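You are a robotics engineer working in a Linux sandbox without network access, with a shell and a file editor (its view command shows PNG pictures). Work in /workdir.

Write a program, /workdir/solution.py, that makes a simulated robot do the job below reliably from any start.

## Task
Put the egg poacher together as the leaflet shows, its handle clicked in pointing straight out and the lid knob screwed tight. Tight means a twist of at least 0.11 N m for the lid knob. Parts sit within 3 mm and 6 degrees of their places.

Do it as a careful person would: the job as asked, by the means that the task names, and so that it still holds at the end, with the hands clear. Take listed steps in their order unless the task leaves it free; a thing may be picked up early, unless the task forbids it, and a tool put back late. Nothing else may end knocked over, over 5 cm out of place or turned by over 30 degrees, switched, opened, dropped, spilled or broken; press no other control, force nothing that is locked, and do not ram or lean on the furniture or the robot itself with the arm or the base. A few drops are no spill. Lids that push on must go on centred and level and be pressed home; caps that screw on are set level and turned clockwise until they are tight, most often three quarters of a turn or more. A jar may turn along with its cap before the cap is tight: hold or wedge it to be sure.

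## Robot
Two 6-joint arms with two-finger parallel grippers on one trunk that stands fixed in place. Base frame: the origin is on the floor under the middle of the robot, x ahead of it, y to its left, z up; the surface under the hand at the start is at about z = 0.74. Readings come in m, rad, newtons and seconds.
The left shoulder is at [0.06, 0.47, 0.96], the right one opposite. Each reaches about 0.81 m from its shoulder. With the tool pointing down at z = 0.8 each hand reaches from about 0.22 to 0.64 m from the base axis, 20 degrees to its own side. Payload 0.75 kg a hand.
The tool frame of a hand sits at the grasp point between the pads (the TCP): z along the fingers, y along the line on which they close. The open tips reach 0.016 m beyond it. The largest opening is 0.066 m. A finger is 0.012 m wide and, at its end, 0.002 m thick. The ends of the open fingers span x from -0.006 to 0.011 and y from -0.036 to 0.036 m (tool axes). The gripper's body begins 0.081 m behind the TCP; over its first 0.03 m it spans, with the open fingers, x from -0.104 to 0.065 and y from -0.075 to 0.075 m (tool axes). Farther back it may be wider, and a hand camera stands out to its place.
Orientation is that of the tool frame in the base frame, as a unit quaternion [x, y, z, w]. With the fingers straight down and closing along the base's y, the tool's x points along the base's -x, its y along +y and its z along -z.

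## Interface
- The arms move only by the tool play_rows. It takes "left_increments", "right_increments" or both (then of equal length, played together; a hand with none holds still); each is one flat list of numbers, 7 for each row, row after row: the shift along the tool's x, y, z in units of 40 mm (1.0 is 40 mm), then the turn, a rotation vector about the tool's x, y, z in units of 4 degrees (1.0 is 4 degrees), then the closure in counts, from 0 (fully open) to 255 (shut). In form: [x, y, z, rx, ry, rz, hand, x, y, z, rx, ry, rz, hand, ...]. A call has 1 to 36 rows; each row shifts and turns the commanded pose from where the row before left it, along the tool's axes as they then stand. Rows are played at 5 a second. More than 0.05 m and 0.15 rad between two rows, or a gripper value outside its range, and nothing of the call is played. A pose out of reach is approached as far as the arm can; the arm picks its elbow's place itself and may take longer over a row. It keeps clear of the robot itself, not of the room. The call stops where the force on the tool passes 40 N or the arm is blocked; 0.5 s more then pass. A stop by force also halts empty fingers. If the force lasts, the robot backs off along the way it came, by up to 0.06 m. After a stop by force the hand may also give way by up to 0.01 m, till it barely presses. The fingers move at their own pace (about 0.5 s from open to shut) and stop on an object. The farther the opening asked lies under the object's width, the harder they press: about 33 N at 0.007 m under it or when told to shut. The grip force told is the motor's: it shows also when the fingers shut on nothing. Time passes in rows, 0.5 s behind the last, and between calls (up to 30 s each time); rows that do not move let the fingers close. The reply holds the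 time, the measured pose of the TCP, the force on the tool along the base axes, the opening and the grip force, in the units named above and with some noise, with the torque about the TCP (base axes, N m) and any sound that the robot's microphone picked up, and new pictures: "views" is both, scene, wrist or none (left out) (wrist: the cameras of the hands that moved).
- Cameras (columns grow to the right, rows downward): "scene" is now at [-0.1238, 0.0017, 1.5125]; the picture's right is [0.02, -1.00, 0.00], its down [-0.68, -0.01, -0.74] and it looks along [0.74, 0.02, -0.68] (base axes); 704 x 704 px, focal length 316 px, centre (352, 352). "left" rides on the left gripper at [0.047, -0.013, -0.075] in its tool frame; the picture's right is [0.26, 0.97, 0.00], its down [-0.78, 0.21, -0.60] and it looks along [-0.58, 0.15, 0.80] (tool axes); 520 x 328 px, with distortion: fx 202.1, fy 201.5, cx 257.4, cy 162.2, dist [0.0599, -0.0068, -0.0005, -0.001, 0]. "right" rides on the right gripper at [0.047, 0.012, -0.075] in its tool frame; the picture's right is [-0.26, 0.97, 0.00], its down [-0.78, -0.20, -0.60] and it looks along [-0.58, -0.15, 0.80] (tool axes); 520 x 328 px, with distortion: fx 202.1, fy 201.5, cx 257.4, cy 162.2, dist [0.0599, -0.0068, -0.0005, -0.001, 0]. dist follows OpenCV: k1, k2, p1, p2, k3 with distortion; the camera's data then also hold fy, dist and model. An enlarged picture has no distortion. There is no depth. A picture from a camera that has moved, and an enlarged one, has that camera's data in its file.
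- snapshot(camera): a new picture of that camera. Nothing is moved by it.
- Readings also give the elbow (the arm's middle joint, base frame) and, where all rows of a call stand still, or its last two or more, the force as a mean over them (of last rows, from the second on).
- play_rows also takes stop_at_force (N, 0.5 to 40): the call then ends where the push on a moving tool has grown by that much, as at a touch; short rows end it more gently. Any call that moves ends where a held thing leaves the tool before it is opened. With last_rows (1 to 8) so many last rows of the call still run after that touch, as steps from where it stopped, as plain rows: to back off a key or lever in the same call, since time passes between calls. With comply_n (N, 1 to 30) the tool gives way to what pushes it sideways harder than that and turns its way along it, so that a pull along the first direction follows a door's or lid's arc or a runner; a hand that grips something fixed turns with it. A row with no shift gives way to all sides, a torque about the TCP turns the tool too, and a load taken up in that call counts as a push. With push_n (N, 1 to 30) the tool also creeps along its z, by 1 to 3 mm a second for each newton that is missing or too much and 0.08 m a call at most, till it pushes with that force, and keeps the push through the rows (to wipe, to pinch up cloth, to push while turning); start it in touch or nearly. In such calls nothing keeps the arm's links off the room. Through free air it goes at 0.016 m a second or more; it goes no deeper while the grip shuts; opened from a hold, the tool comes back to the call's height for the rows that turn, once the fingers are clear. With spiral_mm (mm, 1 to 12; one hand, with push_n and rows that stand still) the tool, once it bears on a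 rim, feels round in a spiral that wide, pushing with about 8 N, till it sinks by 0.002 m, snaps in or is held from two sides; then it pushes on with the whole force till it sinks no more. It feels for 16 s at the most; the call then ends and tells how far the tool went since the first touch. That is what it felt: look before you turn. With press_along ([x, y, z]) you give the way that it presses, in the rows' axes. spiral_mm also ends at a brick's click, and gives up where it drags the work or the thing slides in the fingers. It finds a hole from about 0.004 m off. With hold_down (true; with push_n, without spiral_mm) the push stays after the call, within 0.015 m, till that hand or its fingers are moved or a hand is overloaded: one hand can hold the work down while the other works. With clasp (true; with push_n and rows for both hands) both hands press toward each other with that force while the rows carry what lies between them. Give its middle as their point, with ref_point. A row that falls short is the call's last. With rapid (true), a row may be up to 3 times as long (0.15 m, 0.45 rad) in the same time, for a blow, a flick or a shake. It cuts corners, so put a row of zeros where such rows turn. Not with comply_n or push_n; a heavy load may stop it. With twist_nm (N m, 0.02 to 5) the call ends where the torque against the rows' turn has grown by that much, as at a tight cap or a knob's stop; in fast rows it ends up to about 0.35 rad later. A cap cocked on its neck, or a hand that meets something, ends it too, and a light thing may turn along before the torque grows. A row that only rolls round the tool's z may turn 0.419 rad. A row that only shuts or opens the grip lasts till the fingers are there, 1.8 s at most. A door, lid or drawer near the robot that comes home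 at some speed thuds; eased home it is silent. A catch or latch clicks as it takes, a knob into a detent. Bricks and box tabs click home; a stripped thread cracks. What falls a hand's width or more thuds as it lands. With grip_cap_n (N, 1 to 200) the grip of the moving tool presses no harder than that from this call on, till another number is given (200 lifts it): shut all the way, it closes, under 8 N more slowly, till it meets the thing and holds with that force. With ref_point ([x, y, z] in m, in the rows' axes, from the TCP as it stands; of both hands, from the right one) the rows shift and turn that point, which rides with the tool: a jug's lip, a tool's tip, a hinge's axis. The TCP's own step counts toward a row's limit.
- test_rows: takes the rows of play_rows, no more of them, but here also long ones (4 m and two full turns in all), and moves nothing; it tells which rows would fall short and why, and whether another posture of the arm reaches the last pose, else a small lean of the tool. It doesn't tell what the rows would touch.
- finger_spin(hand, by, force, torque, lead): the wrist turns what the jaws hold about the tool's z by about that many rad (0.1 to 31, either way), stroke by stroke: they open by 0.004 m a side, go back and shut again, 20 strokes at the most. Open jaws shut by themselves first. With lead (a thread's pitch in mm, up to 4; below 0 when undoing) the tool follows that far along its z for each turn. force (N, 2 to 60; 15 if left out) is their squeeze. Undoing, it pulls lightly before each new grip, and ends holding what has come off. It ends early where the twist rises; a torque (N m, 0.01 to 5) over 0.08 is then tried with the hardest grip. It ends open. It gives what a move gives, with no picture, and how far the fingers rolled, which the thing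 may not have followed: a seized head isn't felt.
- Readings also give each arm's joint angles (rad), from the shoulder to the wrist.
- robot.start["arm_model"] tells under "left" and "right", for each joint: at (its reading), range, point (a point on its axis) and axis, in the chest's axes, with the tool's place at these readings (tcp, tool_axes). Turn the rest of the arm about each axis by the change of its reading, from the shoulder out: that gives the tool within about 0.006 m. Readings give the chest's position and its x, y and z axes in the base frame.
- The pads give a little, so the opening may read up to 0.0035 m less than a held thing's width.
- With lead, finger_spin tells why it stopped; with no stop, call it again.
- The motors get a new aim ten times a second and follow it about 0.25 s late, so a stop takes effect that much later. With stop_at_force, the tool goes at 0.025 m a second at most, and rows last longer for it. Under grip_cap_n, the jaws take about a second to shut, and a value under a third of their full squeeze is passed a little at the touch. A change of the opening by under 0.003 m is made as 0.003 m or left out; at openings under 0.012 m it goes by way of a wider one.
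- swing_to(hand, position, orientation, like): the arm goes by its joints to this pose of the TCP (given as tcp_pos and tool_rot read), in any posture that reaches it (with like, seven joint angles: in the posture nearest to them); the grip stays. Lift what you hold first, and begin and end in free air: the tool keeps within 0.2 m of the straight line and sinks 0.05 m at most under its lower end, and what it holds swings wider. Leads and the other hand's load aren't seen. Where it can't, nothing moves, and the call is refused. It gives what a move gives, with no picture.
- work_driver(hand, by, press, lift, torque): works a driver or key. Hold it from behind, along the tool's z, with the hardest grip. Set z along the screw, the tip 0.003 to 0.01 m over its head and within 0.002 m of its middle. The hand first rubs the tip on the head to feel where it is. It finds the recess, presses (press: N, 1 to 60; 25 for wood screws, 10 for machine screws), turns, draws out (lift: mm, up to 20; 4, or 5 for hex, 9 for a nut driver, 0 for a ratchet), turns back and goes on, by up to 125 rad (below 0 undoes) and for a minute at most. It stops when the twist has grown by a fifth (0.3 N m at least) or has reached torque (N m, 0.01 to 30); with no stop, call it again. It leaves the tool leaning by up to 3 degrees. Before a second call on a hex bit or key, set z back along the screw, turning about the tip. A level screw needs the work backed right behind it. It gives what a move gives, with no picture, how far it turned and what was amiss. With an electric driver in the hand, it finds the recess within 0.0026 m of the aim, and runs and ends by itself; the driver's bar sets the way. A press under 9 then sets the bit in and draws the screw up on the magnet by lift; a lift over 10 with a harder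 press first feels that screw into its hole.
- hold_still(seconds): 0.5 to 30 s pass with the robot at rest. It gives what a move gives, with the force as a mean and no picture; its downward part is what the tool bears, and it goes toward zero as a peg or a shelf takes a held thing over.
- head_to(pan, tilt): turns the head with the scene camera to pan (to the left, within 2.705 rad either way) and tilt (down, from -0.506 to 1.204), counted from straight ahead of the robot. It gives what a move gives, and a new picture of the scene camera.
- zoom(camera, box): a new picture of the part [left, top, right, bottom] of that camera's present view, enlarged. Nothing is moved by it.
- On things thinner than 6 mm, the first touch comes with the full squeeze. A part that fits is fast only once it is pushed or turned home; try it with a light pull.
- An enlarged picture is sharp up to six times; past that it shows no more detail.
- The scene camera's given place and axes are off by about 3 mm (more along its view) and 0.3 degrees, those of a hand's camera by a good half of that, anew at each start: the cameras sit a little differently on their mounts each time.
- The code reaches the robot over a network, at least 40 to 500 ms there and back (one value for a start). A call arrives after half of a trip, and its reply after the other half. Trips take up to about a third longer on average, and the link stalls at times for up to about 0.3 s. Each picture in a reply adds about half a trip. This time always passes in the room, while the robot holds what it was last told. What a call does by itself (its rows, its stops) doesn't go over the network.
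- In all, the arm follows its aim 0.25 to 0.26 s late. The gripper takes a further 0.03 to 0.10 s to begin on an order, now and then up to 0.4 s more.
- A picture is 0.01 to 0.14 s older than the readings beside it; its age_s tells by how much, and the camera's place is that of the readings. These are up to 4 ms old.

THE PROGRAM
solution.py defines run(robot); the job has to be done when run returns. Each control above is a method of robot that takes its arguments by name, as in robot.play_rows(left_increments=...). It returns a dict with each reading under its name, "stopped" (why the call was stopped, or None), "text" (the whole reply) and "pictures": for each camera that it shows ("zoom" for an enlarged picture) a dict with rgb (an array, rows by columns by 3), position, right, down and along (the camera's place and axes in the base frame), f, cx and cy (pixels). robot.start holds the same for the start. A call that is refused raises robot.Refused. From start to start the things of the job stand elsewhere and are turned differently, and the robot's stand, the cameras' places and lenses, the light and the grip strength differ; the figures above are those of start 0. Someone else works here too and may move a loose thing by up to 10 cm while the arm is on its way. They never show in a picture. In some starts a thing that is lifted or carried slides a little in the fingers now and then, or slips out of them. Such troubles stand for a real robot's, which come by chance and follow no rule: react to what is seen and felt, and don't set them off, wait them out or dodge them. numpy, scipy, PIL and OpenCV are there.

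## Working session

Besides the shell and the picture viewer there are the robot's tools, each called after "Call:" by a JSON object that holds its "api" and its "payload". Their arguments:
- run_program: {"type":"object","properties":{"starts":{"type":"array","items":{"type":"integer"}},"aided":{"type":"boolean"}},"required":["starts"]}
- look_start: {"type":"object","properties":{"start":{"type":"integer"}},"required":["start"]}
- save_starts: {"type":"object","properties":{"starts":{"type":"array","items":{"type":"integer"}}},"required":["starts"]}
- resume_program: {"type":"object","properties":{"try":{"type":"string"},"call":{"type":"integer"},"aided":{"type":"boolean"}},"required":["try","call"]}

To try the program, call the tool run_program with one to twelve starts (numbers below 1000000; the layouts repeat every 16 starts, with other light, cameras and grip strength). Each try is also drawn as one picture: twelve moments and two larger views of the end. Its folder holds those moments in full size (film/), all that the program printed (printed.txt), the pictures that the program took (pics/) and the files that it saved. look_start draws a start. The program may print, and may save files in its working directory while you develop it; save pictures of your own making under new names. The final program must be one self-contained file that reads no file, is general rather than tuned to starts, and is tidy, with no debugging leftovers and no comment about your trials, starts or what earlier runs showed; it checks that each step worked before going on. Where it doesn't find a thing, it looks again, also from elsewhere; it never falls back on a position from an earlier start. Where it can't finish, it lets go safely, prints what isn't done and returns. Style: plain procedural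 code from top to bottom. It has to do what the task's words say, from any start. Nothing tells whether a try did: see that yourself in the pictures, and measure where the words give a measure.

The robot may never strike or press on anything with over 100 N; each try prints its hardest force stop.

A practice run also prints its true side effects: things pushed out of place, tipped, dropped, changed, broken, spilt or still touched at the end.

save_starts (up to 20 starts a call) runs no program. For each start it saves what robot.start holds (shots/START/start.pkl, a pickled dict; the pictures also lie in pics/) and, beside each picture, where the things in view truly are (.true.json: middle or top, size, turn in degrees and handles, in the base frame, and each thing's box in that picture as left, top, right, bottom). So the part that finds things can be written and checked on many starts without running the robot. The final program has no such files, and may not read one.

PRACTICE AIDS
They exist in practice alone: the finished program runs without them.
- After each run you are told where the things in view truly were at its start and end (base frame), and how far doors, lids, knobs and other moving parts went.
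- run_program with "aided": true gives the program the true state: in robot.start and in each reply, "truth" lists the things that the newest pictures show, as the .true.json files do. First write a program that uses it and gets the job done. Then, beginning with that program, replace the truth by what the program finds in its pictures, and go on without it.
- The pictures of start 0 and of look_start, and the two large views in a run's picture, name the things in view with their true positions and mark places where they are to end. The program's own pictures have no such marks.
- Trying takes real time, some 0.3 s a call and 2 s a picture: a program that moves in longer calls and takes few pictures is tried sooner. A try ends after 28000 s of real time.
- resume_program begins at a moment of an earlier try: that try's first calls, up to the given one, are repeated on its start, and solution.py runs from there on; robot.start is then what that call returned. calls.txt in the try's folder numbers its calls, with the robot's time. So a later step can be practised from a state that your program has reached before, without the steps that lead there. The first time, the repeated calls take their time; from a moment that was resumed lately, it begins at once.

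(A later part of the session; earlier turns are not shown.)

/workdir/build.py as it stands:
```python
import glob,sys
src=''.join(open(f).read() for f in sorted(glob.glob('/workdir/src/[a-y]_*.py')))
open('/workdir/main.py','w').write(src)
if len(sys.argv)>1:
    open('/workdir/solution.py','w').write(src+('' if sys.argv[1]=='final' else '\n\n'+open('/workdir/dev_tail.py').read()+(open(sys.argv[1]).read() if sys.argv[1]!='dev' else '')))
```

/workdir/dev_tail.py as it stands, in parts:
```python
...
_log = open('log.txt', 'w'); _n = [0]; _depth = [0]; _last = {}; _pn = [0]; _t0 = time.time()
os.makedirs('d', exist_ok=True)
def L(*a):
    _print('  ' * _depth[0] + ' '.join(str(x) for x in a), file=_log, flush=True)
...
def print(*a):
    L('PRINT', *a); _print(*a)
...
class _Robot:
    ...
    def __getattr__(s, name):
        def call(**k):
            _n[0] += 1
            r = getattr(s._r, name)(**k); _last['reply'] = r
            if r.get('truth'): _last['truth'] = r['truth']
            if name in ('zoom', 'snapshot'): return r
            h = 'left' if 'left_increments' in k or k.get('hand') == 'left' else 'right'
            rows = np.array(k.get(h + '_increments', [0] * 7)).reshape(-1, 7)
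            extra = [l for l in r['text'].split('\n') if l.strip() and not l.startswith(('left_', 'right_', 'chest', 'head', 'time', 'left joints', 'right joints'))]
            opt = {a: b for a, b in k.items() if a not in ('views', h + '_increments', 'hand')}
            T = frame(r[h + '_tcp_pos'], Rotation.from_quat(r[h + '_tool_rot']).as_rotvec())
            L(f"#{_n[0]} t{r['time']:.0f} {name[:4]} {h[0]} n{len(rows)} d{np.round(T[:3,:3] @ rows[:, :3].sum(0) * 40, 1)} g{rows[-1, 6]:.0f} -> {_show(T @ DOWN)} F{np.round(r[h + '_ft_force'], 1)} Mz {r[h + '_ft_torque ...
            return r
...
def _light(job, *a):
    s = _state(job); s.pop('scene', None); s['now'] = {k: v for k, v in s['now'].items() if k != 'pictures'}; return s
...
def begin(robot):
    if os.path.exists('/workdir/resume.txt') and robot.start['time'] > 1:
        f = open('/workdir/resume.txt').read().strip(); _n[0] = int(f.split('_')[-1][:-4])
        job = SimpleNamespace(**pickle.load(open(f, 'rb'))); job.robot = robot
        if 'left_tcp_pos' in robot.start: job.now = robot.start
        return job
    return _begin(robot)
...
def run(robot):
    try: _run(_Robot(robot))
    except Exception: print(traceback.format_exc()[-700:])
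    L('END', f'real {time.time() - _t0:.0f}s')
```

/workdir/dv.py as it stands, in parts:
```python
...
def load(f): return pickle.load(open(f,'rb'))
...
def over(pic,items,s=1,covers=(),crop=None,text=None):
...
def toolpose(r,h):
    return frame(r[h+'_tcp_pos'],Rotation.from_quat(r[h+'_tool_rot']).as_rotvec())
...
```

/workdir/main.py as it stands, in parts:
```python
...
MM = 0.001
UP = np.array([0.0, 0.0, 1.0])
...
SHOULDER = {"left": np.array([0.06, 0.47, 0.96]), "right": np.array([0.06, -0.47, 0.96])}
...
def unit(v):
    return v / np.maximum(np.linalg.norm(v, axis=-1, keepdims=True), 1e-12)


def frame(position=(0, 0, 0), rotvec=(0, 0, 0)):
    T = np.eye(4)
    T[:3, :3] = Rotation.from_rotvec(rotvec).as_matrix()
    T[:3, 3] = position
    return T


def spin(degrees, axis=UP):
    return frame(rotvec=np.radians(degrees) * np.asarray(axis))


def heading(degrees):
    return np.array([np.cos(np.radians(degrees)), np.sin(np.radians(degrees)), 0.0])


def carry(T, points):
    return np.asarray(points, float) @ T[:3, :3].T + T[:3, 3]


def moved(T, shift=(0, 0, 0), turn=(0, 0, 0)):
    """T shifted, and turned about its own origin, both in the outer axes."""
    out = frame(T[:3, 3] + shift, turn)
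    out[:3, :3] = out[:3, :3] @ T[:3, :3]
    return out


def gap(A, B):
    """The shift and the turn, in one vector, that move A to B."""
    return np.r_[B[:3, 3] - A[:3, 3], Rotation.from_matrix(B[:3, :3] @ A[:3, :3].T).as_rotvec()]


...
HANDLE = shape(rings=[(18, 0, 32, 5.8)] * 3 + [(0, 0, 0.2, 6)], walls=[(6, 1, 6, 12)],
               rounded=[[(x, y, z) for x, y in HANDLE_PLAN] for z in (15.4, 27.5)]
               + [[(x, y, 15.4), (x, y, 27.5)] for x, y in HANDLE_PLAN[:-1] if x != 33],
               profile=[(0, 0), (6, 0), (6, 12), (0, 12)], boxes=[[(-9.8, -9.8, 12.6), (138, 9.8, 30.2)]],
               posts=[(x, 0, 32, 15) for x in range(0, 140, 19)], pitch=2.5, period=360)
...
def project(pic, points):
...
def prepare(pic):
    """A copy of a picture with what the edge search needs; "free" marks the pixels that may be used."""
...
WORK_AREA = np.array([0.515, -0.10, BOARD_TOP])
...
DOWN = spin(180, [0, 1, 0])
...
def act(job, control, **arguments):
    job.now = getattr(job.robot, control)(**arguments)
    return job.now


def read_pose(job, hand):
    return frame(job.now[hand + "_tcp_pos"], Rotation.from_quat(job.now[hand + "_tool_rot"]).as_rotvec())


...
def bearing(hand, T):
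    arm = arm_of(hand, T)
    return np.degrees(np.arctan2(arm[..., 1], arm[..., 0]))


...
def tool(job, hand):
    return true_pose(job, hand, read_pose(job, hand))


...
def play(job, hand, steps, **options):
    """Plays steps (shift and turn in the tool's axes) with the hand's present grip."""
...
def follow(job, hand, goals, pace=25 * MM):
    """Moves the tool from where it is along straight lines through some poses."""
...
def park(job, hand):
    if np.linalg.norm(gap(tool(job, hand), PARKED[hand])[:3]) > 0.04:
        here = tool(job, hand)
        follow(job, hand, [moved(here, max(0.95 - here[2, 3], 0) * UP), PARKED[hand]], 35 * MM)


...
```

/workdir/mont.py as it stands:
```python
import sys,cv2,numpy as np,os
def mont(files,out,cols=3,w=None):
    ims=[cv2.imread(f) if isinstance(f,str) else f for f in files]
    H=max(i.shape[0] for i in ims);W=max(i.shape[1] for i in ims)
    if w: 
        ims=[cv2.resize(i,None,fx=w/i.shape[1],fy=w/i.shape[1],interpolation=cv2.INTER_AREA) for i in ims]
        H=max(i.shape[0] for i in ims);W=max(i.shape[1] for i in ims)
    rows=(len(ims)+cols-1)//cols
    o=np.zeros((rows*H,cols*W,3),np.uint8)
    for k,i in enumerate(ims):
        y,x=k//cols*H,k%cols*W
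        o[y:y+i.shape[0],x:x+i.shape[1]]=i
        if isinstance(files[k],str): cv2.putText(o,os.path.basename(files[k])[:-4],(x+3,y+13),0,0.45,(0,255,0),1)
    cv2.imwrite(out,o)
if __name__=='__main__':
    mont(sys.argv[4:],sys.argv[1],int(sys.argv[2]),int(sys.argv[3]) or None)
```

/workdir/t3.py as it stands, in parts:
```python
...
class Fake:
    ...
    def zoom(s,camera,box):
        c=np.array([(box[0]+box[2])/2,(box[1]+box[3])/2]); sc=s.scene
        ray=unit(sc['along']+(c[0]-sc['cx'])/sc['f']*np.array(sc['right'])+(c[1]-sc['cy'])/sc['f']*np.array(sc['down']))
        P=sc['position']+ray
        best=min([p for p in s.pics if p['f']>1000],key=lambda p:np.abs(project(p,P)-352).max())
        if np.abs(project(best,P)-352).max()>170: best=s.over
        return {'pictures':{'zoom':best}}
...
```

View /workdir/runs/010_start0/film.png

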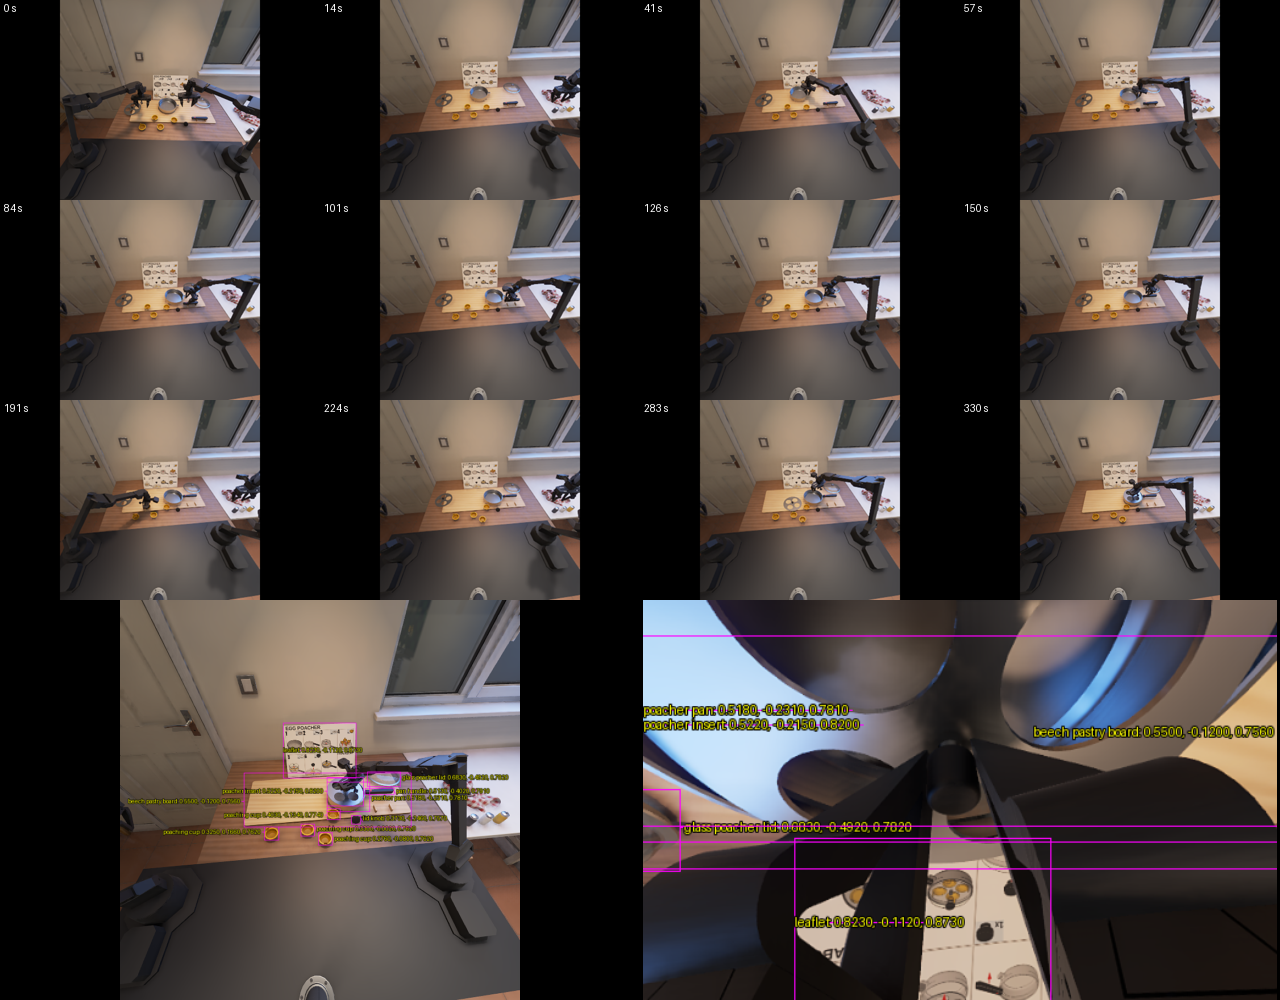

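```bash
cd /workdir && grep -A22 '019_load' runs/010_start0/l.txt | grep '#' | cut -c1-330; echo; grep -B3 -A40 '037_load' runs/010_start0/l.txt | grep '#' | cut -c1-170; cd runs/010_start0/d; python3 /workdir/mont.py /workdir/pics/m.png 3 0 015*.jpg 017*.jpg 019*.jpg 020*.jpg 033*.jpg 037*.jpg
```

```text
      #61 t107 play r n4 d[ -5.   -1.2 -21.2] g255 -> [ 525.7 -352.4  837.3] yaw 89.8 ax [ -2.2 -21.3] F[-2.3 -0.5  0.9] Mz -0.09 op 21.7   
      #62 t108 play r n2 d[-0.5  0.4 -8.5] g255 -> [ 525.8 -352.9  830.3] yaw 89.8 ax [ -2.3 -21.1] F[0.8 0.1 2.9] Mz 0.05 op 21.7   
      #63 t109 play r n2 d[-0.6  0.9 -4.3] g255 -> [ 524.9 -352.8  826.2] yaw 89.8 ax [ -2.2 -21.1] F[0.8 0.3 1.7] Mz 0.11 op 21.7   
      #64 t111 play r n2 d[ 0.3  0.8 -1.8] g255 -> [ 524.9 -352.7  825.8] yaw 89.7 ax [ -2.3 -21.2] F[-1.3 -0.6  7.2] Mz 0.12 op 21.7   
      #65 t112 play r n2 d[ 0.3  0.7 -1.6] g255 -> [ 525.1 -352.7  825.7] yaw 89.6 ax [ -2.4 -21.3] F[-4.3 -2.6  9.7] Mz 0.13 op 21.7   
      #66 t113 play r n2 d[ 0.1  0.7 -1.5] g255 -> [ 525.6 -352.8  825.8] yaw 89.7 ax [ -2.  -21.3] F[-8.9 -2.9 11. ] Mz 0.02 op 21.7   
      #67 t115 play r n2 d[-0.4  0.8 -1.6] g255 -> [ 527.2 -352.8  825.5] yaw 89.5 ax [ -2.6 -21.1] F[-3.3 -2.4 14.6] Mz 0.15 op 21.7   
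      #68 t116 play r n2 d[-2.   0.8 -1.4] g255 -> [ 527.3 -352.8  825.5] yaw 89.7 ax [ -2.4 -21.1] F[-5.5 -3.7 15. ] Mz 0.03 op 21.7   
      #69 t117 play r n2 d[-2.1  0.8 -1.4] g255 -> [ 527.2 -352.9  825.4] yaw 89.7 ax [ -2.7 -21.2] F[ 2.4 -2.6 15. ] Mz 0.16 op 21.7   
      #70 t118 play r n2 d[-2.   0.9 -1.3] g255 -> [ 527.  -353.   825.4] yaw 89.7 ax [ -2.6 -21.3] F[-1.9 -1.7 12.3] Mz -0.08 op 21.7   
      #71 t120 play r n2 d[-1.8  1.  -1.3] g255 -> [ 527.1 -353.   825.3] yaw 89.7 ax [ -2.7 -21.2] F[ 3.8 -3.9 16.2] Mz 0.11 op 21.7   
      #72 t121 play r n2 d[-1.9  1.  -1.3] g255 -> [ 527.  -353.   825.3] yaw 89.7 ax [ -2.6 -21.3] F[ 2.6 -3.4 15.7] Mz -0.02 op 21.7   
    #73 t122 play r n2 d[-1.8  1.  -6.9] g255 -> [ 526.8 -353.3  824.4] yaw 89.8 ax [ -2.6 -21. ] F[ 1.7 -4.  19.9] Mz 0.08 op 21.6   
    #74 t124 play r n2 d[-1.6  1.3 -6.4] g255 -> [ 526.9 -356.1  821.7] yaw 89.3 ax [ -2.7 -21.2] F[ 0.  -6.5 24.1] Mz 0.14 op 21.8   
    #75 t125 play r n2 d[-1.7  4.1 -4.8] g255 -> [ 525.1 -357.9  813.8] yaw 89.1 ax [ -2.  -20.9] F[ 0.9 -5.8 22.5] Mz 0.03 op 21.6   
    #76 t126 play r n2 d[ 0.1  5.9 -0. ] g255 -> [ 525.2 -357.7  813.7] yaw 89.1 ax [ -2.2 -20.9] F[-1.2 -9.7 26.5] Mz 0.05 op 21.6   
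    #77 t128 play r n2 d[0.  5.7 0.1] g255 -> [ 525.2 -357.4  813.7] yaw 89.1 ax [ -2.2 -20.9] F[ -3.5 -10.2  25.1] Mz 0.12 op 21.6   
    #78 t129 play r n2 d[-0.   5.4  0.1] g255 -> [ 525.4 -356.6  813.8] yaw 89.5 ax [ -2.2 -21. ] F[ -6.4 -11.8  24.8] Mz 0.06 op 21.6   
    #79 t130 play r n2 d[-0.3  4.6 -0. ] g255 -> [ 524.8 -341.3  813.9] yaw 91.2 ax [ -2.1 -21.1] F[ -1.6 -10.6  26.9] Mz 0.19 op 21.6   

    #173 t310 play r n13 d[  18.9 -223.6   34.4] g255 -> [ 518.6 -210.6  874.3] yaw 30.3 ax [-18.2 -13.2] F[ 7.3  4.  -2. ] Mz 0.02 op 16.8   
      #175 t312 play r n3 d[ -2.4  -4.7 -18.6] g255 -> [ 518.2 -214.6  868. ] yaw 29.9 ax [-19.2 -12.5] F[2.3 0.  1.3] Mz 0.00 op 16.8   
      #176 t313 play r n3 d[ -2.4  -0.9 -14.7] g255 -> [ 516.  -215.6  854.2] yaw 29.9 ax [-18.3 -11.5] F[0.2 1.1 2. ] Mz -0.03 op 16.8   
      #177 t314 play r n2 d[-0.1  0.3 -6.5] g255 -> [ 515.9 -215.5  848.1] yaw 29.9 ax [-18.3 -11.5] F[ 0.9 -0.1  1.8] Mz 0.06 op 16.8   
      #178 t316 play r n2 d[-0.   0.2 -2.8] g255 -> [ 513.8 -215.3  842. ] yaw 30.2 ax [-17.5 -11.6] F[-4.  -1.7  0.5] Mz 0.00 op 16.8   
      #179 t317 play r n2 d[2.1 0.  1.4] g255 -> [ 514.7 -215.7  841.9] yaw 30.1 ax [-17.7 -11.4] F[-2.9 -2.   1.7] Mz 0.01 op 16.8   
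      #180 t318 play r n2 d[1.2 0.4 1.5] g255 -> [ 514.7 -215.7  841.8] yaw 30.0 ax [-17.7 -11.3] F[-6.6 -3.6  1.3] Mz -0.02 op 16.8   
      #181 t320 play r n2 d[1.2 0.4 1.6] g255 -> [ 516.2 -214.9  842.5] yaw 29.9 ax [-18.1 -11.6] F[-0.6  0.2 -0.2] Mz -0.05 op 16.8   
    #182 t321 play r n2 d[-0.1 -0.3 -8.8] g255 -> [ 519.8 -212.5  842.1] yaw 30.1 ax [-19.2 -12.2] F[-0.9 -0.8  4. ] Mz 0.03 op 16.8   
    #183 t322 play r n2 d[-3.9 -2.8 -8.5] g255 -> [ 518.9 -213.7  838.6] yaw 30.1 ax [-19.  -12.1] F[-1.7 -1.6  7.6] Mz -0.01 op 16.8   
    #184 t324 play r n2 d[-3.  -1.6 -6.4] g255 -> [ 518.9 -213.6  838.4] yaw 30.1 ax [-18.9 -12.1] F[ 1.3  1.1 14. ] Mz 0.06 op 16.8   
    #185 t325 play r n2 d[-3.  -1.7 -6.3] g255 -> [ 518.9 -213.6  838.3] yaw 30.0 ax [-19.  -12.1] F[ 1.2  0.3 15.5] Mz 0.09 op 16.8   
    #186 t326 play r n4 d[  0.   0. -10.] g255 -> [ 519.9 -213.   834.3] yaw 29.8 ax [-19.2 -12.2] F[-2.5 -0.7 22.2] Mz 0.02 op 17.0   
    #187 t328 play r n4 d[  0.1   0.1 -10. ] g255 -> [ 520.6 -212.7  831.2] yaw 29.6 ax [-19.7 -12.5] F[-5.7 -3.7 28.7] Mz 0.04 op 17.0   
    #188 t330 play r n4 d[  0.1   0.1 -10. ] g255 -> [ 521.8 -212.3  830.3] yaw 29.6 ax [-20.1 -12.9] F[-2.  -0.9  2.8] Mz -0.10 op 17.0  stopped in row 4 (right hand): t
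```

View /workdir/pics/m.png

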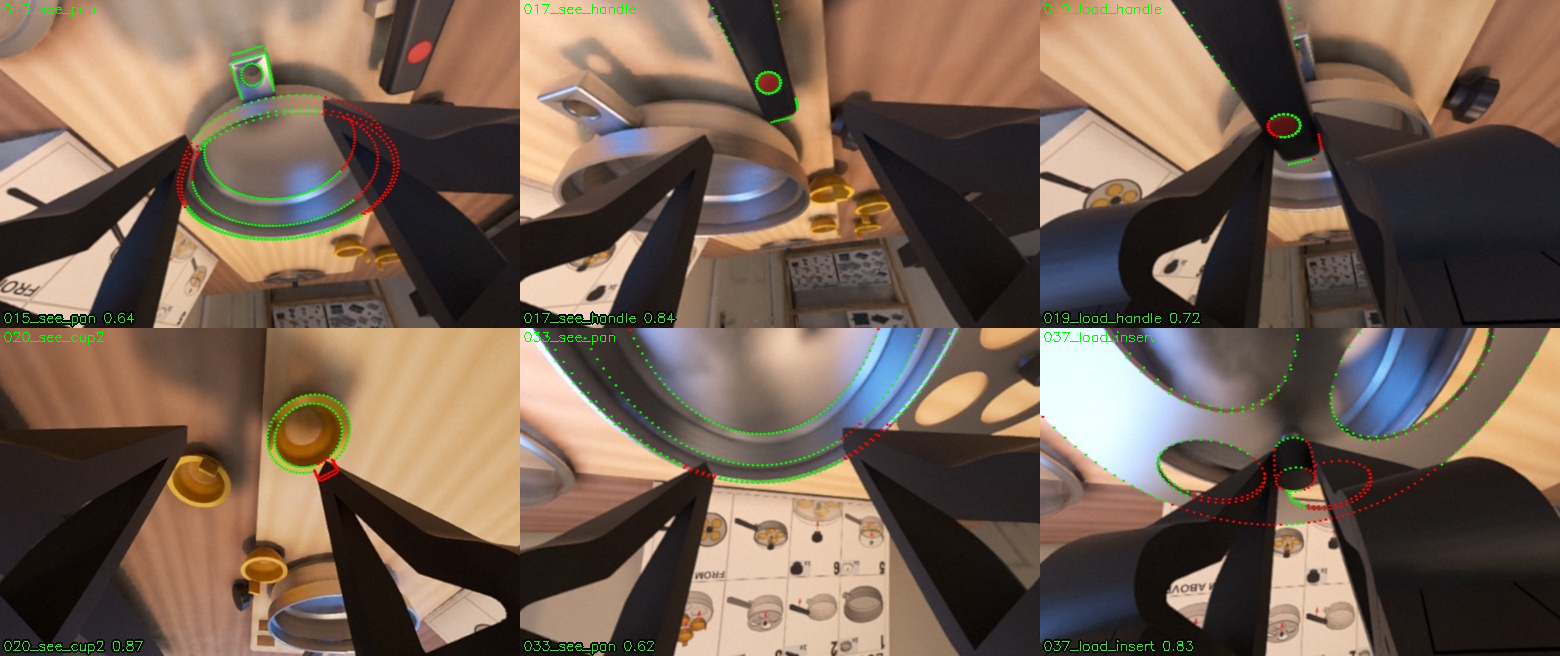

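```bash
cd /workdir && python3 - <<'EOF'
import re
s=open('dev_tail.py').read()
s=s.replace("            if r.get('truth'): _last","            pickle.dump((_n[0], name, k, {a: b for a, b in r.items() if a not in ('pictures', 'truth')}), _calls); _calls.flush()\n            if r.get('truth'): _last")
s=s.replace("os.makedirs('d'","_calls = open('calls.pkl', 'wb'); os.makedirs('d'")
s=s.replace("print(traceback.format_exc()[-700:])","L(traceback.format_exc()); print(traceback.format_exc()[-200:])")
open('dev_tail.py','w').write(s)
import pickle
st=pickle.load(open('shots/0/start.pkl','rb')); print(st.keys()); print(st['arm_model']['right'])
EOF
cat > x1.py <<'EOF'

def _run(robot):
    job = begin(robot)
    park(job, 'left')
    job.board = frame(WORK_AREA)
    rng = np.random.default_rng(1)
    def step(d, tail=1):
        R = read_pose(job, 'right')[:3, :3]
        play(job, 'right', [np.r_[R.T @ (np.array(d) * MM), 0, 0, 0]] + [np.zeros(6)] * tail)
    for pos, yaw, tilt in (([.516, -.215, .94], 31, 19), ([.50, -.20, .94], -40, 0)):
        T = frame(pos) @ spin(yaw) @ spin(-tilt, [0, 1, 0]) @ DOWN
        follow(job, 'right', [moved(T, .03 * UP), T])
        for k in range(16): step([0, 0, -2])
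        for k in range(6): step([0, 0, -5])
        act(job, 'hold_still', seconds=3)
        out = heading(bearing('right', T))
        for k in range(8): step(out * 1.0)
        for k in range(10): step(out * -1.0)
        for k in range(12): step([0, 0, 2])
        for k in range(14): step([0, 0, -2])
EOF
python3 build.py x1.py
```

```text
dict_keys(['stopped', 'text', 'time', 'left_tcp_pos', 'left_tool_rot', 'left_ft_force', 'left_ft_torque', 'left_opening', 'left_grip_force', 'left_joint angles', 'left_elbow', 'right_tcp_pos', 'right_tool_rot', 'right_ft_force', 'right_ft_torque', 'right_opening', 'right_grip_force', 'right_joint angles', 'right_elbow', 'chest position', 'chest axes', 'head pan, tilt', 'pictures', 'arm_model'])
{'at': [0.72623, 0.19234, 0.0, 1.46224, 0.00157, 1.50308, 0.72117], 'range': [[-3.05433, 3.05433], [-1.81514, 1.22173], [0.0, 0.0], [0.03491, 3.10669], [-3.05433, 3.05433], [-1.8326, 2.19911], [-3.05433, 3.05433]], 'point': [[0.06, -0.47, -0.048], [0.06, -0.47, 0.0], [0.06, -0.47, 0.0], [0.1466, -0.3931, 0.2831], [0.2956, -0.2607, 0.2664], [0.3701, -0.1946, 0.258], [0.3687, -0.1956, 0.1533]], 'axis': [[0.0, 0.0, 1.0], [-0.6641, 0.7477, 0.0], [0.0, 0.0, 0.0], [-0.6641, 0.7477, 0.0], [0.745, 0.6618, -0.0836], [-0.664, 0.7477, 0.0016], [-0.0131, -0.0094, -0.9999]], 'slides': [False, False, False, False, False, False, False], 'tcp': [0.3676, -0.1965, 0.0583], 'tool_axes': [[-0.9999, -0.0041, 0.0123], [-0.0042, 0.9999, -0.0094], [-0.0123, -0.0094, -0.9999]]}
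```

Call:
{"api": "run_program", "payload": {"starts": [0], "aided": true}}

```text
start 0: the program ran to its end; ended at 191 s after 138 calls; force stops 0; side effects: none; picture: runs/011_start0/film.png
truly, at the start (base frame, m): poacher insert middle [0.562, 0.318, 0.766], turned -122.0 degrees; poaching cup middle [0.426, 0.056, 0.774], turned 170.0 degrees; poaching cup middle [0.325, 0.166, 0.762], turned 41.0 degrees; poaching cup middle [0.33, -0.002, 0.762], turned 60.0 degrees; poaching cup middle [0.403, -0.134, 0.774], turned -114.0 degrees; glass poacher lid middle [0.683, -0.492, 0.782], turned -144.0 degrees; lid knob middle [0.373, -0.246, 0.757], turned -115.0 degrees; pan handle middle [0.425, -0.388, 0.775], turned -90.0 degrees; beech pastry board middle [0.55, -0.12, 0.756], turned -90.0 degrees; poacher pan middle [0.59, -0.088, 0.781], turned -90.0 degrees
truly, at the end (base frame, m): poacher insert middle [0.562, 0.318, 0.766], turned -122.0 degrees; poaching cup middle [0.426, 0.056, 0.774], turned 170.0 degrees; poaching cup middle [0.325, 0.166, 0.762], turned 41.0 degrees; poaching cup middle [0.33, -0.002, 0.762], turned 60.0 degrees; poaching cup middle [0.403, -0.134, 0.774], turned -114.0 degrees; glass poacher lid middle [0.683, -0.492, 0.782], turned -144.0 degrees; lid knob middle [0.373, -0.246, 0.757], turned -115.0 degrees; pan handle middle [0.425, -0.388, 0.775], turned -90.0 degrees; beech pastry board middle [0.55, -0.12, 0.756], turned -90.0 degrees; poacher pan middle [0.59, -0.088, 0.781], turned -90.0 degrees; leaflet middle [0.823, -0.112, 0.873], turned -91.0 degrees
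```

```bash
cd /workdir && cat > kin.py <<'EOF'
from dv import *
def calls(d):
    out=[]; f=open(d+'/calls.pkl','rb')
    try:
        while True: out.append(pickle.load(f))
    except EOFError: return out
def fk(hand,q):
    S=SHOULDER[hand]; T=frame(S)@frame(rotvec=[0,0,q[0]])@frame(rotvec=[0,q[1],0])@frame([.06,0,.3])
    return T
AM=load('shots/0/start.pkl')['arm_model']
def fk(hand,q,jac=False):
    m=AM[hand]; T=np.eye(4); ax=[]; pt=[]
    for k in (0,1,3,4,5,6):
        a=unit(np.array(m['axis'][k])); p=np.array(m['point'][k])
        ax.append(T[:3,:3]@a); pt.append(carry(T,p))
        T=T@frame(p)@frame(rotvec=a*(q[k if k<2 else k-1]-m['at'][k]))@frame(-p)
    E=np.eye(4); E[:3,:3]=Rotation.from_matrix(np.array(m['tool_axes']).T).as_matrix(); E[:3,3]=m['tcp']; T=T@E
    J=np.array([np.r_[np.cross(a,T[:3,3]-p),a] for a,p in zip(ax,pt)]).T
    T[2,3]+=.96
    return (T,J) if jac else T
def ik(hand,T,q):
    q=np.array(q)
    for _ in range(8):
        F,J=fk(hand,q,True); q=q+np.linalg.solve(J,gap(F,T))
    return q
def q6(r,h): return np.delete(r[h+'_joint angles'],2)
EOF
cat > k1.py <<'EOF'
from kin import *
st=load('shots/0/start.pkl'); C=toolpose(st,'right'); prev=C.copy(); qp=q6(st,'right')
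for n,name,k,r in calls('runs/011_start0'):
    if 'right_increments' not in k and name!='hold_still': continue
    C0=C.copy()
    for row in np.array(k.get('right_increments',[])).reshape(-1,7): C=C@frame(row[:3]*.04,np.radians(row[3:6]*4))
    T=toolpose(r,'right'); q=ik('right',T,q6(r,'right')); qc=ik('right',C,q); out=heading(bearing('right',T)); A=np.array([out,np.cross(UP,out),UP])
    if n<72: print(n,'cmd',np.round(A@gap(C0,C)[:3]*1000)[[0,2]],'got',np.round(A@gap(prev,T)[:3]*1000,1),'lag',np.round((qc-q)*1000)[[0,1,2,3,4]],'dq',np.round((q-qp)*1000)[[1,2,4]],np.round(A@r['right_ft_force'])[[0,2]])
    prev=T; qp=q
    if n==10: print(fk('right',q,True)[1][:3,[1,2,4]].T@A.T, gap(fk('right',q6(r,'right')),T))
EOF
python3 k1.py
```

```text
3 cmd [121. -79.] got [121.5 -87.8 -72.6] lag [ 2.  8.  7. -5. -6.] dq [ 193.   -2. -546.] [1. 3.]
4 cmd [-0. -2.] got [-0.2  0.  -2.1] lag [ 1.  9.  5. -5. -6.] dq [ 1.  5. -7.] [1. 3.]
5 cmd [-0. -2.] got [-0.   0.4 -3.1] lag [ 2.  7.  4. -8. -4.] dq [ 4.  5. -7.] [1. 2.]
6 cmd [-0. -2.] got [ 0.4 -0.1 -1.1] lag [ 2.  7.  8. -8. -8.] dq [ 2.  0. -2.] [0. 3.]
7 cmd [-0. -2.] got [-0.  -0.2 -2. ] lag [ 3.  7.  8. -9. -8.] dq [ 2.  4. -6.] [-0.  3.]
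8 cmd [-0. -2.] got [-0.4  0.1 -3.1] lag [ 2.  7.  4. -9. -4.] dq [  2.   8. -10.] [0. 2.]
9 cmd [-0. -2.] got [ 0.4 -0.  -1.2] lag [ 2.  6.  8. -8. -7.] dq [ 3. -0. -2.] [1. 3.]
10 cmd [-0. -2.] got [-0.4  0.  -2. ] lag [ 2.  9.  3. -8. -3.] dq [ -1.   8. -10.] [1. 2.]
[[-0.029 -0.    -0.523]
 [-0.282 -0.    -0.351]
 [-0.188  0.003 -0.066]] [ 0.     0.    -0.     0.001 -0.001  0.001]
11 cmd [-0. -2.] got [ 0.1 -0.  -2.4] lag [ 2.  8.  3. -8. -2.] dq [ 3.  4. -7.] [1. 3.]
12 cmd [-0. -2.] got [-0.4  0.1 -1.8] lag [ 2. 10.  1. -8. -2.] dq [ 1.  5. -6.] [1. 2.]
13 cmd [-0. -2.] got [ 0.6  0.  -2. ] lag [ 2.  7.  7. -8. -6.] dq [ 5. -2. -1.] [-0.  3.]
14 cmd [-0. -2.] got [-0.5 -0.2 -2.9] lag [ 1.  7.  3. -5. -3.] dq [ 2.  7. -9.] [-0.  3.]
15 cmd [-0. -2.] got [ 0.4 -0.1 -1.2] lag [ 2.  7.  6. -8. -6.] dq [ 2.  0. -3.] [1. 2.]
16 cmd [-0. -2.] got [ 0.3  0.2 -2.2] lag [ 2.  6.  7. -8. -6.] dq [ 4.  2. -6.] [1. 2.]
17 cmd [-0. -2.] got [-0.6  0.1 -1.6] lag [ 2.  8.  4. -8. -6.] dq [-0.  6. -6.] [1. 3.]
18 cmd [-0. -2.] got [ 0.4 -0.1 -2.8] lag [ 2.  6.  5. -8. -4.] dq [ 5.  2. -7.] [1. 3.]
19 cmd [-0. -2.] got [-0.8  0.1 -1.8] lag [ 2.  9.  1. -8. -3.] dq [-0.  7. -7.] [1. 3.]
20 cmd [-0. -5.] got [ 0.5 -0.1 -4.1] lag [ 2.  8.  5. -8. -7.] dq [  7.   4. -10.] [-0.  2.]
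21 cmd [-0. -5.] got [-0.6 -0.  -5. ] lag [ 2. 10.  2. -8. -6.] dq [  5.  11. -15.] [1. 3.]
22 cmd [-0. -5.] got [ 0.4  0.  -5. ] lag [ 2.  9.  4. -8. -6.] dq [  8.   5. -13.] [1. 3.]
23 cmd [-0. -5.] got [-0.2  0.  -4.7] lag [ 1. 11.  1. -8. -3.] dq [  5.  10. -17.] [0. 3.]
24 cmd [-0. -5.] got [-0.3 -0.2 -5.9] lag [ 1. 10.  1. -6. -4.] dq [  9.   7. -13.] [1. 2.]
25 cmd [-0. -5.] got [ 0.3  0.2 -4.9] lag [ 1. 10. -0. -8. -1.] dq [  7.   7. -17.] [1. 2.]
26 cmd [0. 0.] got [-0.8  0.1 -1.1] lag [ 0.  9. -1. -6. -3.] dq [1. 1. 2.] [-2.  2.]
27 cmd [ 1. -0.] got [-0.1 -0.2 -2.2] lag [ 1.  8. -8. -7.  2.] dq [ 4.  1. -3.] [-4. -0.]
28 cmd [ 1. -0.] got [ 0.   0.1 -0.5] lag [  1.  10. -13.  -7.   5.] dq [ 1.  0. -1.] [-7.  1.]
29 cmd [ 1. -0.] got [ 0.7  0.1 -0.7] lag [  1.   9. -13.  -8.   5.] dq [ 4. -5.  3.] [-7.  1.]
30 cmd [ 1. -0.] got [1.9 0.1 0.4] lag [  1.   8. -10.  -7.   5.] dq [ 4. -8.  2.] [-7.  0.]
31 cmd [ 1. -0.] got [0.1 0.  0.1] lag [  0.  11. -15.  -7.   6.] dq [ 0. -1.  1.] [-6.  0.]
32 cmd [ 1. -0.] got [1.5 0.1 0.1] lag [  0.  10. -12.  -7.   5.] dq [ 4. -8.  3.] [-6.  0.]
33 cmd [ 1. -0.] got [0.1 0.  0.1] lag [  0.  12. -16.  -7.   7.] dq [ 0. -1.  1.] [-6.  0.]
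34 cmd [ 1. -0.] got [ 1.3 -0.  -0.1] lag [  0.  10. -13.  -8.   3.] dq [ 5. -8.  5.] [-8.  0.]
35 cmd [-1.  0.] got [0.1 0.  0. ] lag [ 0.  7. -7. -7.  1.] dq [ 0. -1.  0.] [-3.  0.]
36 cmd [-1.  0.] got [ 0.   0.1 -0.1] lag [ 0.  4. -2. -7. -1.] dq [ 0. -0. -0.] [1. 1.]
37 cmd [-1.  0.] got [-1.3 -0.2 -1.9] lag [ 0. -0. -1. -6. -2.] dq [ 1.  4. -1.] [4. 1.]
38 cmd [-1. -0.] got [-0.1  0.  -0.2] lag [ 0. -3.  4. -6. -4.] dq [ 0.  0. -0.] [3. 1.]
39 cmd [-1. -0.] got [-0.4 -0.1 -0.3] lag [ 0. -6.  6. -6. -5.] dq [-1.  2. -2.] [5. 1.]
40 cmd [-1. -0.] got [-2.3  0.2 -2.8] lag [ 0. -9.  3. -8. -4.] dq [ 0.  9. -3.] [6. 0.]
41 cmd [-1. -0.] got [-0.6 -0.2 -0.9] lag [  1. -11.   4.  -8.  -2.] dq [-0.  4. -4.] [ 7. -0.]
42 cmd [-1. -0.] got [-1.3  0.4 -1.4] lag [  1. -14.   5.  -9.  -4.] dq [ 0.  4. -0.] [ 7. -1.]
43 cmd [-1. -0.] got [-1.5 -0.1 -1.7] lag [  0. -17.   3.  -7.  -2.] dq [-1.  7. -4.] [ 8. -1.]
44 cmd [-1. -0.] got [-2.   0.1 -2. ] lag [  0. -19.  -1.  -8.  -1.] dq [-1.  8. -3.] [ 8. -2.]
45 cmd [-0.  2.] got [ 0.4 -0.2  0.8] lag [  0. -21.  -2.  -8.   4.] dq [-1. -1. -0.] [ 5. -3.]
46 cmd [-0.  2.] got [-0.9  0.   1.4] lag [  1. -21.  -3. -10.   2.] dq [-3. -1.  8.] [ 4. -3.]
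47 cmd [-0.  2.] got [-0.7  0.   1.3] lag [  0. -21.  -5.  -7.   1.] dq [-3. -1.  6.] [ 2. -4.]
48 cmd [-0.  2.] got [-0.  -0.1  1.8] lag [  1. -20.  -8. -10.   6.] dq [-4.  1.  1.] [ 4. -3.]
49 cmd [-0.  2.] got [-0.8 -0.   1.4] lag [  1. -20. -10.  -8.   5.] dq [-3. -0.  6.] [ 2. -4.]
50 cmd [-0.  2.] got [-0.5  0.1  2.1] lag [  1. -19. -11.  -8.   3.] dq [-4. -2.  8.] [ 1. -5.]
51 cmd [-0.  2.] got [0.  0.  1.6] lag [  1. -20.  -9.  -9.   1.] dq [-1. -4.  7.] [ 2. -4.]
52 cmd [-0.  2.] got [0.3 0.1 1.6] lag [  1. -21. -10.  -8.   5.] dq [-2. -1.  2.] [ 2. -4.]
53 cmd [-0.  2.] got [ 0.1 -0.   3.3] lag [  1. -17. -13.  -9.   8.] dq [-7.  0.  2.] [ 3. -4.]
54 cmd [-0.  2.] got [-0.4  0.   1.2] lag [  0. -18. -14.  -7.   7.] dq [-2. -2.  6.] [-0. -4.]
55 cmd [-0.  2.] got [-0.3  0.3  1.4] lag [  0. -19. -14.  -8.   6.] dq [-2. -2.  6.] [ 1. -3.]
56 cmd [-0.  2.] got [-0.4 -0.3  1.7] lag [  1. -18. -16.  -8.   8.] dq [-4. -0.  4.] [ 1. -4.]
57 cmd [ 0. -2.] got [0.4 0.  0.5] lag [  1. -16. -11.  -8.   0.] dq [ 0. -2.  2.] [ 2. -4.]
58 cmd [ 0. -2.] got [0.4 0.  0.2] lag [  0. -13.  -9.  -7.  -3.] dq [-0.  0. -2.] [ 2. -3.]
59 cmd [ 0. -2.] got [ 1.3 -0.8  0.7] lag [  1. -10.  -5.  -6.  -4.] dq [-0. -1. -5.] [ 2. -2.]
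60 cmd [ 0. -2.] got [0.6 0.  0.4] lag [ 0. -6. -2. -1. -6.] dq [-0.  0. -3.] [ 2. -0.]
61 cmd [ 0. -2.] got [ 1.4 -0.1  0.3] lag [ 1. -4.  1. -2. -6.] dq [ 1. -1. -6.] [2. 2.]
62 cmd [ 0. -2.] got [ 0.5 -0.1  0.2] lag [ 1. -1.  2. -4. -6.] dq [-1.  2. -6.] [2. 2.]
63 cmd [ 0. -2.] got [ 0.4  0.  -0.5] lag [ 1.  2.  2. -3. -5.] dq [-0.  3. -7.] [1. 1.]
64 cmd [ 0. -2.] got [ 0.5 -0.1 -0.6] lag [ 1.  4.  4. -1. -6.] dq [ 1.  0. -4.] [2. 2.]
65 cmd [-0. -2.] got [ 0.3  0.1 -0.4] lag [ 1.  6.  5. -4. -7.] dq [ 0.  2. -4.] [-0.  2.]
66 cmd [-0. -2.] got [ 0.2  0.1 -1.9] lag [-0.  7.  5.  0. -6.] dq [ 3.  3. -7.] [1. 3.]
67 cmd [-0. -2.] got [ 0.1  0.  -1.8] lag [-1.  8.  3.  1. -3.] dq [ 2.  4. -8.] [-0.  2.]
68 cmd [-0. -2.] got [ 0.1  0.  -1.7] lag [-1.  8.  4.  1. -4.] dq [ 3.  1. -4.] [1. 4.]
69 cmd [-0. -2.] got [-0.5 -0.2 -2.3] lag [-0.  8.  3.  0. -6.] dq [ 3.  3. -4.] [1. 3.]
70 cmd [-0. -2.] got [-0.2  0.1 -1.4] lag [-1. 10.  1.  1. -3.] dq [ 1.  5. -8.] [1. 3.]
71 cmd [-3. 61.] got [-2.8 20.7 60.8] lag [ 1.  5.  8. -3. -8.] dq [ 145. -500.  695.] [1. 3.]
```

```bash
cd /workdir && cat > k2.py <<'EOF'
from dv import *
import glob
def rec(n,run='010_start0'):
    d=load(glob.glob(f'runs/{run}/d/{n:03d}*.pkl')[0]); p=d['pic']; q=prepare(p); q['free']=p['free']; return q,d
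if __name__=='__main__':
    out=[]; rays=[]
    for n in (16,17,18):
        p,d=rec(n); T=d['T']; im=over(p,[(HANDLE,T)],3); out.append(im[:560,350:1000])
        rgb=p['rgb'].astype(float); m=(rgb[...,0]>1.6*rgb[...,1])&(rgb[...,0]>1.6*rgb[...,2])&(rgb[...,0]>50)
        c=project(p,carry(T,[[.018,0,.032]]))[0]; yy,xx=np.mgrid[:328,:520]; m&=np.hypot(xx-c[0],yy-c[1])<25
        print(n,c,xx[m].mean(),yy[m].mean(),np.sqrt(m.sum()/np.pi),np.linalg.norm(carry(T,[.018,0,.032])-p['position']))
    mont(out,'pics/m.png',3)
EOF
python3 k2.py; cat t4.py
```

```text
16 [235.917  79.641] 235.72055427251732 78.69515011547344 11.740024732409271 0.11999103590016687
17 [248.162  82.795] 247.93069306930693 81.77821782178218 12.678584010953838 0.10567516391826152
18 [243.428 126.02 ] 243.80809859154928 124.74295774647888 13.446189622059965 0.0748709621597139
from dv import *
import main
def make(x):
    plan=[(x['x0'],-x['w0']),(x['xm'],-x['wm']),(x['x1'],-x['w1']),(x['x2'],-x['w2']),(x['x2'],x['w2']),(x['x1'],x['w1']),(x['xm'],x['wm']),(x['x0'],x['w0']),(x['x0'],-x['w0'])]
    return shape(rings=[(x['dx'],0,x['dz'],x['dr'])]*4+[(0,0,x['pz'],x['pr'])],walls=[(x['pr'],1,x['pr'],12)],
      rounded=[[(a,b,z) for a,b in plan] for z in (x['z0'],x['z1'])]+[[(a,b,x['z0']),(a,b,x['z1'])] for a,b in plan[:-1] if a!=x['xm']],
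      profile=[(0,0),(5.8,0),(5.8,12),(0,12)],boxes=[[(-9.4,-9.4,12.6),(138,9.4,30)]],pitch=2.5)
x0=dict(x0=-7.8,w0=7.5,xm=33,wm=8.2,x1=135,w1=10.8,x2=143.4,w2=2,z0=15.3,z1=27.5,dx=18,dz=32,dr=5.9,pz=.2,pr=5.9)
pics=[];poses=[];sps=[];H=make(x0)
for s in (0,2,4,5,6,9,10,11):
    tr=load(f'runs/007_start{s}/scene.pkl')['truth']; i=[k for k,t in enumerate(tr) if t['name']=='pan handle'][0]
    p=getpic(f'runs/007_start{s}/handle{i}.pkl'); T=frame(np.array(tr[i]['centre'])+[0,.0675,-.016])@spin(-90)
    f=locate(p,H,[T],.02,loose(5,.3,.5,3)); pics.append(p); poses.append(f.pose); sps.append(loose(5,.3,.5,4)); print(s,round(f.score,2),show(f.pose))
T=frame([.425,-.3205,.759])@spin(-90)
for n in ('handle_a','handle_b','handle_b_w','handle_a_w'):
    d=load(f'runs/006_start0/{n}.pkl'); p=prepare(d['pic']); tl=toolpose(d['r'],'right'); mask_fingers(p,tl,.066)
    G=tl@within(moved(tl,[.003,-.004,0],np.radians([-2.5,1.3,.5])),T)
    f=locate(p,H,[moved(G,[0,0,z],[0,np.radians(t),0]) for z in (-.004,-.002,0,.002,.004,.006) for t in (0,)],.012,loose(5,1,2,3),keep=12); pics.append(p); poses.append(f.pose); sps.append(loose(5,1,2,3)); print(n,round(f.score,2),show(f.pose))
x,poses=shapefit(make,x0,['x0','w0','wm','x1','w1','x2','w2','z0','z1','dx','dr','pz','pr'],pics,poses,sps=sps,sig=1.5)
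H=make(x)
print([round(refine(p,H,T,T,loose(1,1,1)).score,2) for p,T in zip(pics,poses)])
mont([over(p,[(H,T)],1.5) for p,T in list(zip(pics,poses))[8:10]],'pics/m.png',2)
```

View /workdir/pics/m.png

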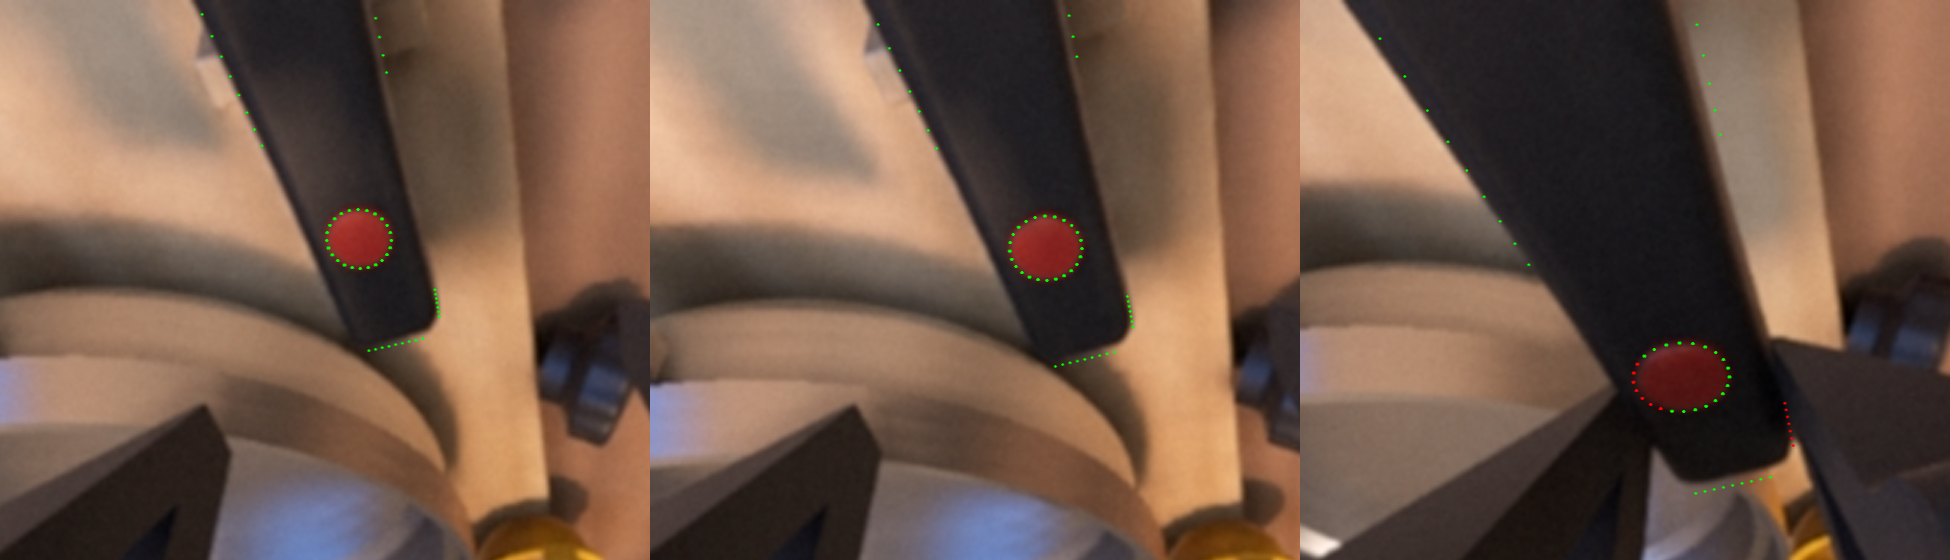

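```bash
cd /workdir && cat > x2.py <<'EOF'

def _run(robot):
    job = begin(robot)
    park(job, 'left'); park(job, 'right')
    job.board = frame(WORK_AREA)
    def shot(tag, P, half):
        pic = robot.snapshot(camera='right')['pictures']['right']
        c = project(pic, P); box = [float(v) for v in np.r_[c - [half * 1.585, half], c + [half * 1.585, half]]]
        z = robot.zoom(camera='right', box=box)['pictures']['zoom']
        pickle.dump({'pic': z, 'wide': pic, 'job': _light(job)}, open(f'{tag}.pkl', 'wb'))
    P = np.array([.425, -.345, .785])
    k = 0
    for yaw, tilt, offs in ((90, 0, [(0, -.02, .07), (.035, -.02, .07), (-.035, -.02, .07), (0, .005, .07), (0, -.04, .07), (0, -.02, .11), (0,-.06,.11)]),
                            (0, 0, [(-.01, 0, .06), (-.01, .03, .06), (-.01, -.03, .06)]), (0, 30, [(-.035, 0, .035), (-.035, .025, .035)]), (-90, 10, [(0, .04, .06)])):
        for o in offs:
            T = frame(P + o) @ spin(yaw) @ spin(-tilt, [0, 1, 0]) @ DOWN
            follow(job, 'right', [moved(tool(job, 'right'), .02 * UP), moved(T, .04 * UP), T])
            shot(f'h{k:02d}', P, 85); k += 1
    park(job, 'right')
EOF
python3 build.py x2.py
```

```text
(no output)
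```

Call:
{"api": "run_program", "payload": {"starts": [0], "aided": true}}

```text
start 0: the program ran to its end; ended at 66 s after 43 calls; force stops 0; side effects: none; picture: runs/012_start0/film.png
truly, at the start (base frame, m): poacher insert middle [0.562, 0.318, 0.766], turned -122.0 degrees; poaching cup middle [0.426, 0.056, 0.774], turned 170.0 degrees; poaching cup middle [0.325, 0.166, 0.762], turned 41.0 degrees; poaching cup middle [0.33, -0.002, 0.762], turned 60.0 degrees; poaching cup middle [0.403, -0.134, 0.774], turned -114.0 degrees; glass poacher lid middle [0.683, -0.492, 0.782], turned -144.0 degrees; lid knob middle [0.373, -0.246, 0.757], turned -115.0 degrees; pan handle middle [0.425, -0.388, 0.775], turned -90.0 degrees; beech pastry board middle [0.55, -0.12, 0.756], turned -90.0 degrees; poacher pan middle [0.59, -0.088, 0.781], turned -90.0 degrees
truly, at the end (base frame, m): poacher insert middle [0.562, 0.318, 0.766], turned -122.0 degrees; poaching cup middle [0.426, 0.056, 0.774], turned 170.0 degrees; poaching cup middle [0.325, 0.166, 0.762], turned 41.0 degrees; poaching cup middle [0.33, -0.002, 0.762], turned 60.0 degrees; poaching cup middle [0.403, -0.134, 0.774], turned -114.0 degrees; glass poacher lid middle [0.683, -0.492, 0.782], turned -144.0 degrees; lid knob middle [0.373, -0.246, 0.757], turned -115.0 degrees; pan handle middle [0.425, -0.388, 0.775], turned -90.0 degrees; pepper pot middle [0.305, -0.805, 0.773], turned -90.0 degrees; salt pot middle [0.305, -0.885, 0.773], turned -90.0 degrees
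```

```bash
cd /workdir && python3 - <<'EOF'
from dv import *
out=[]
for k in (0,1,6,7,8,10,11,12,4):
    d=load(f'runs/012_start0/h{k:02d}.pkl'); im=d['pic']['rgb'][:,:,::-1]; im=(255*(im/255.)**.6).astype(np.uint8); out.append(im)
print(im.shape)
mont(out,'pics/m.png',3,520)
EOF
```

```text
(327, 520, 3)
```

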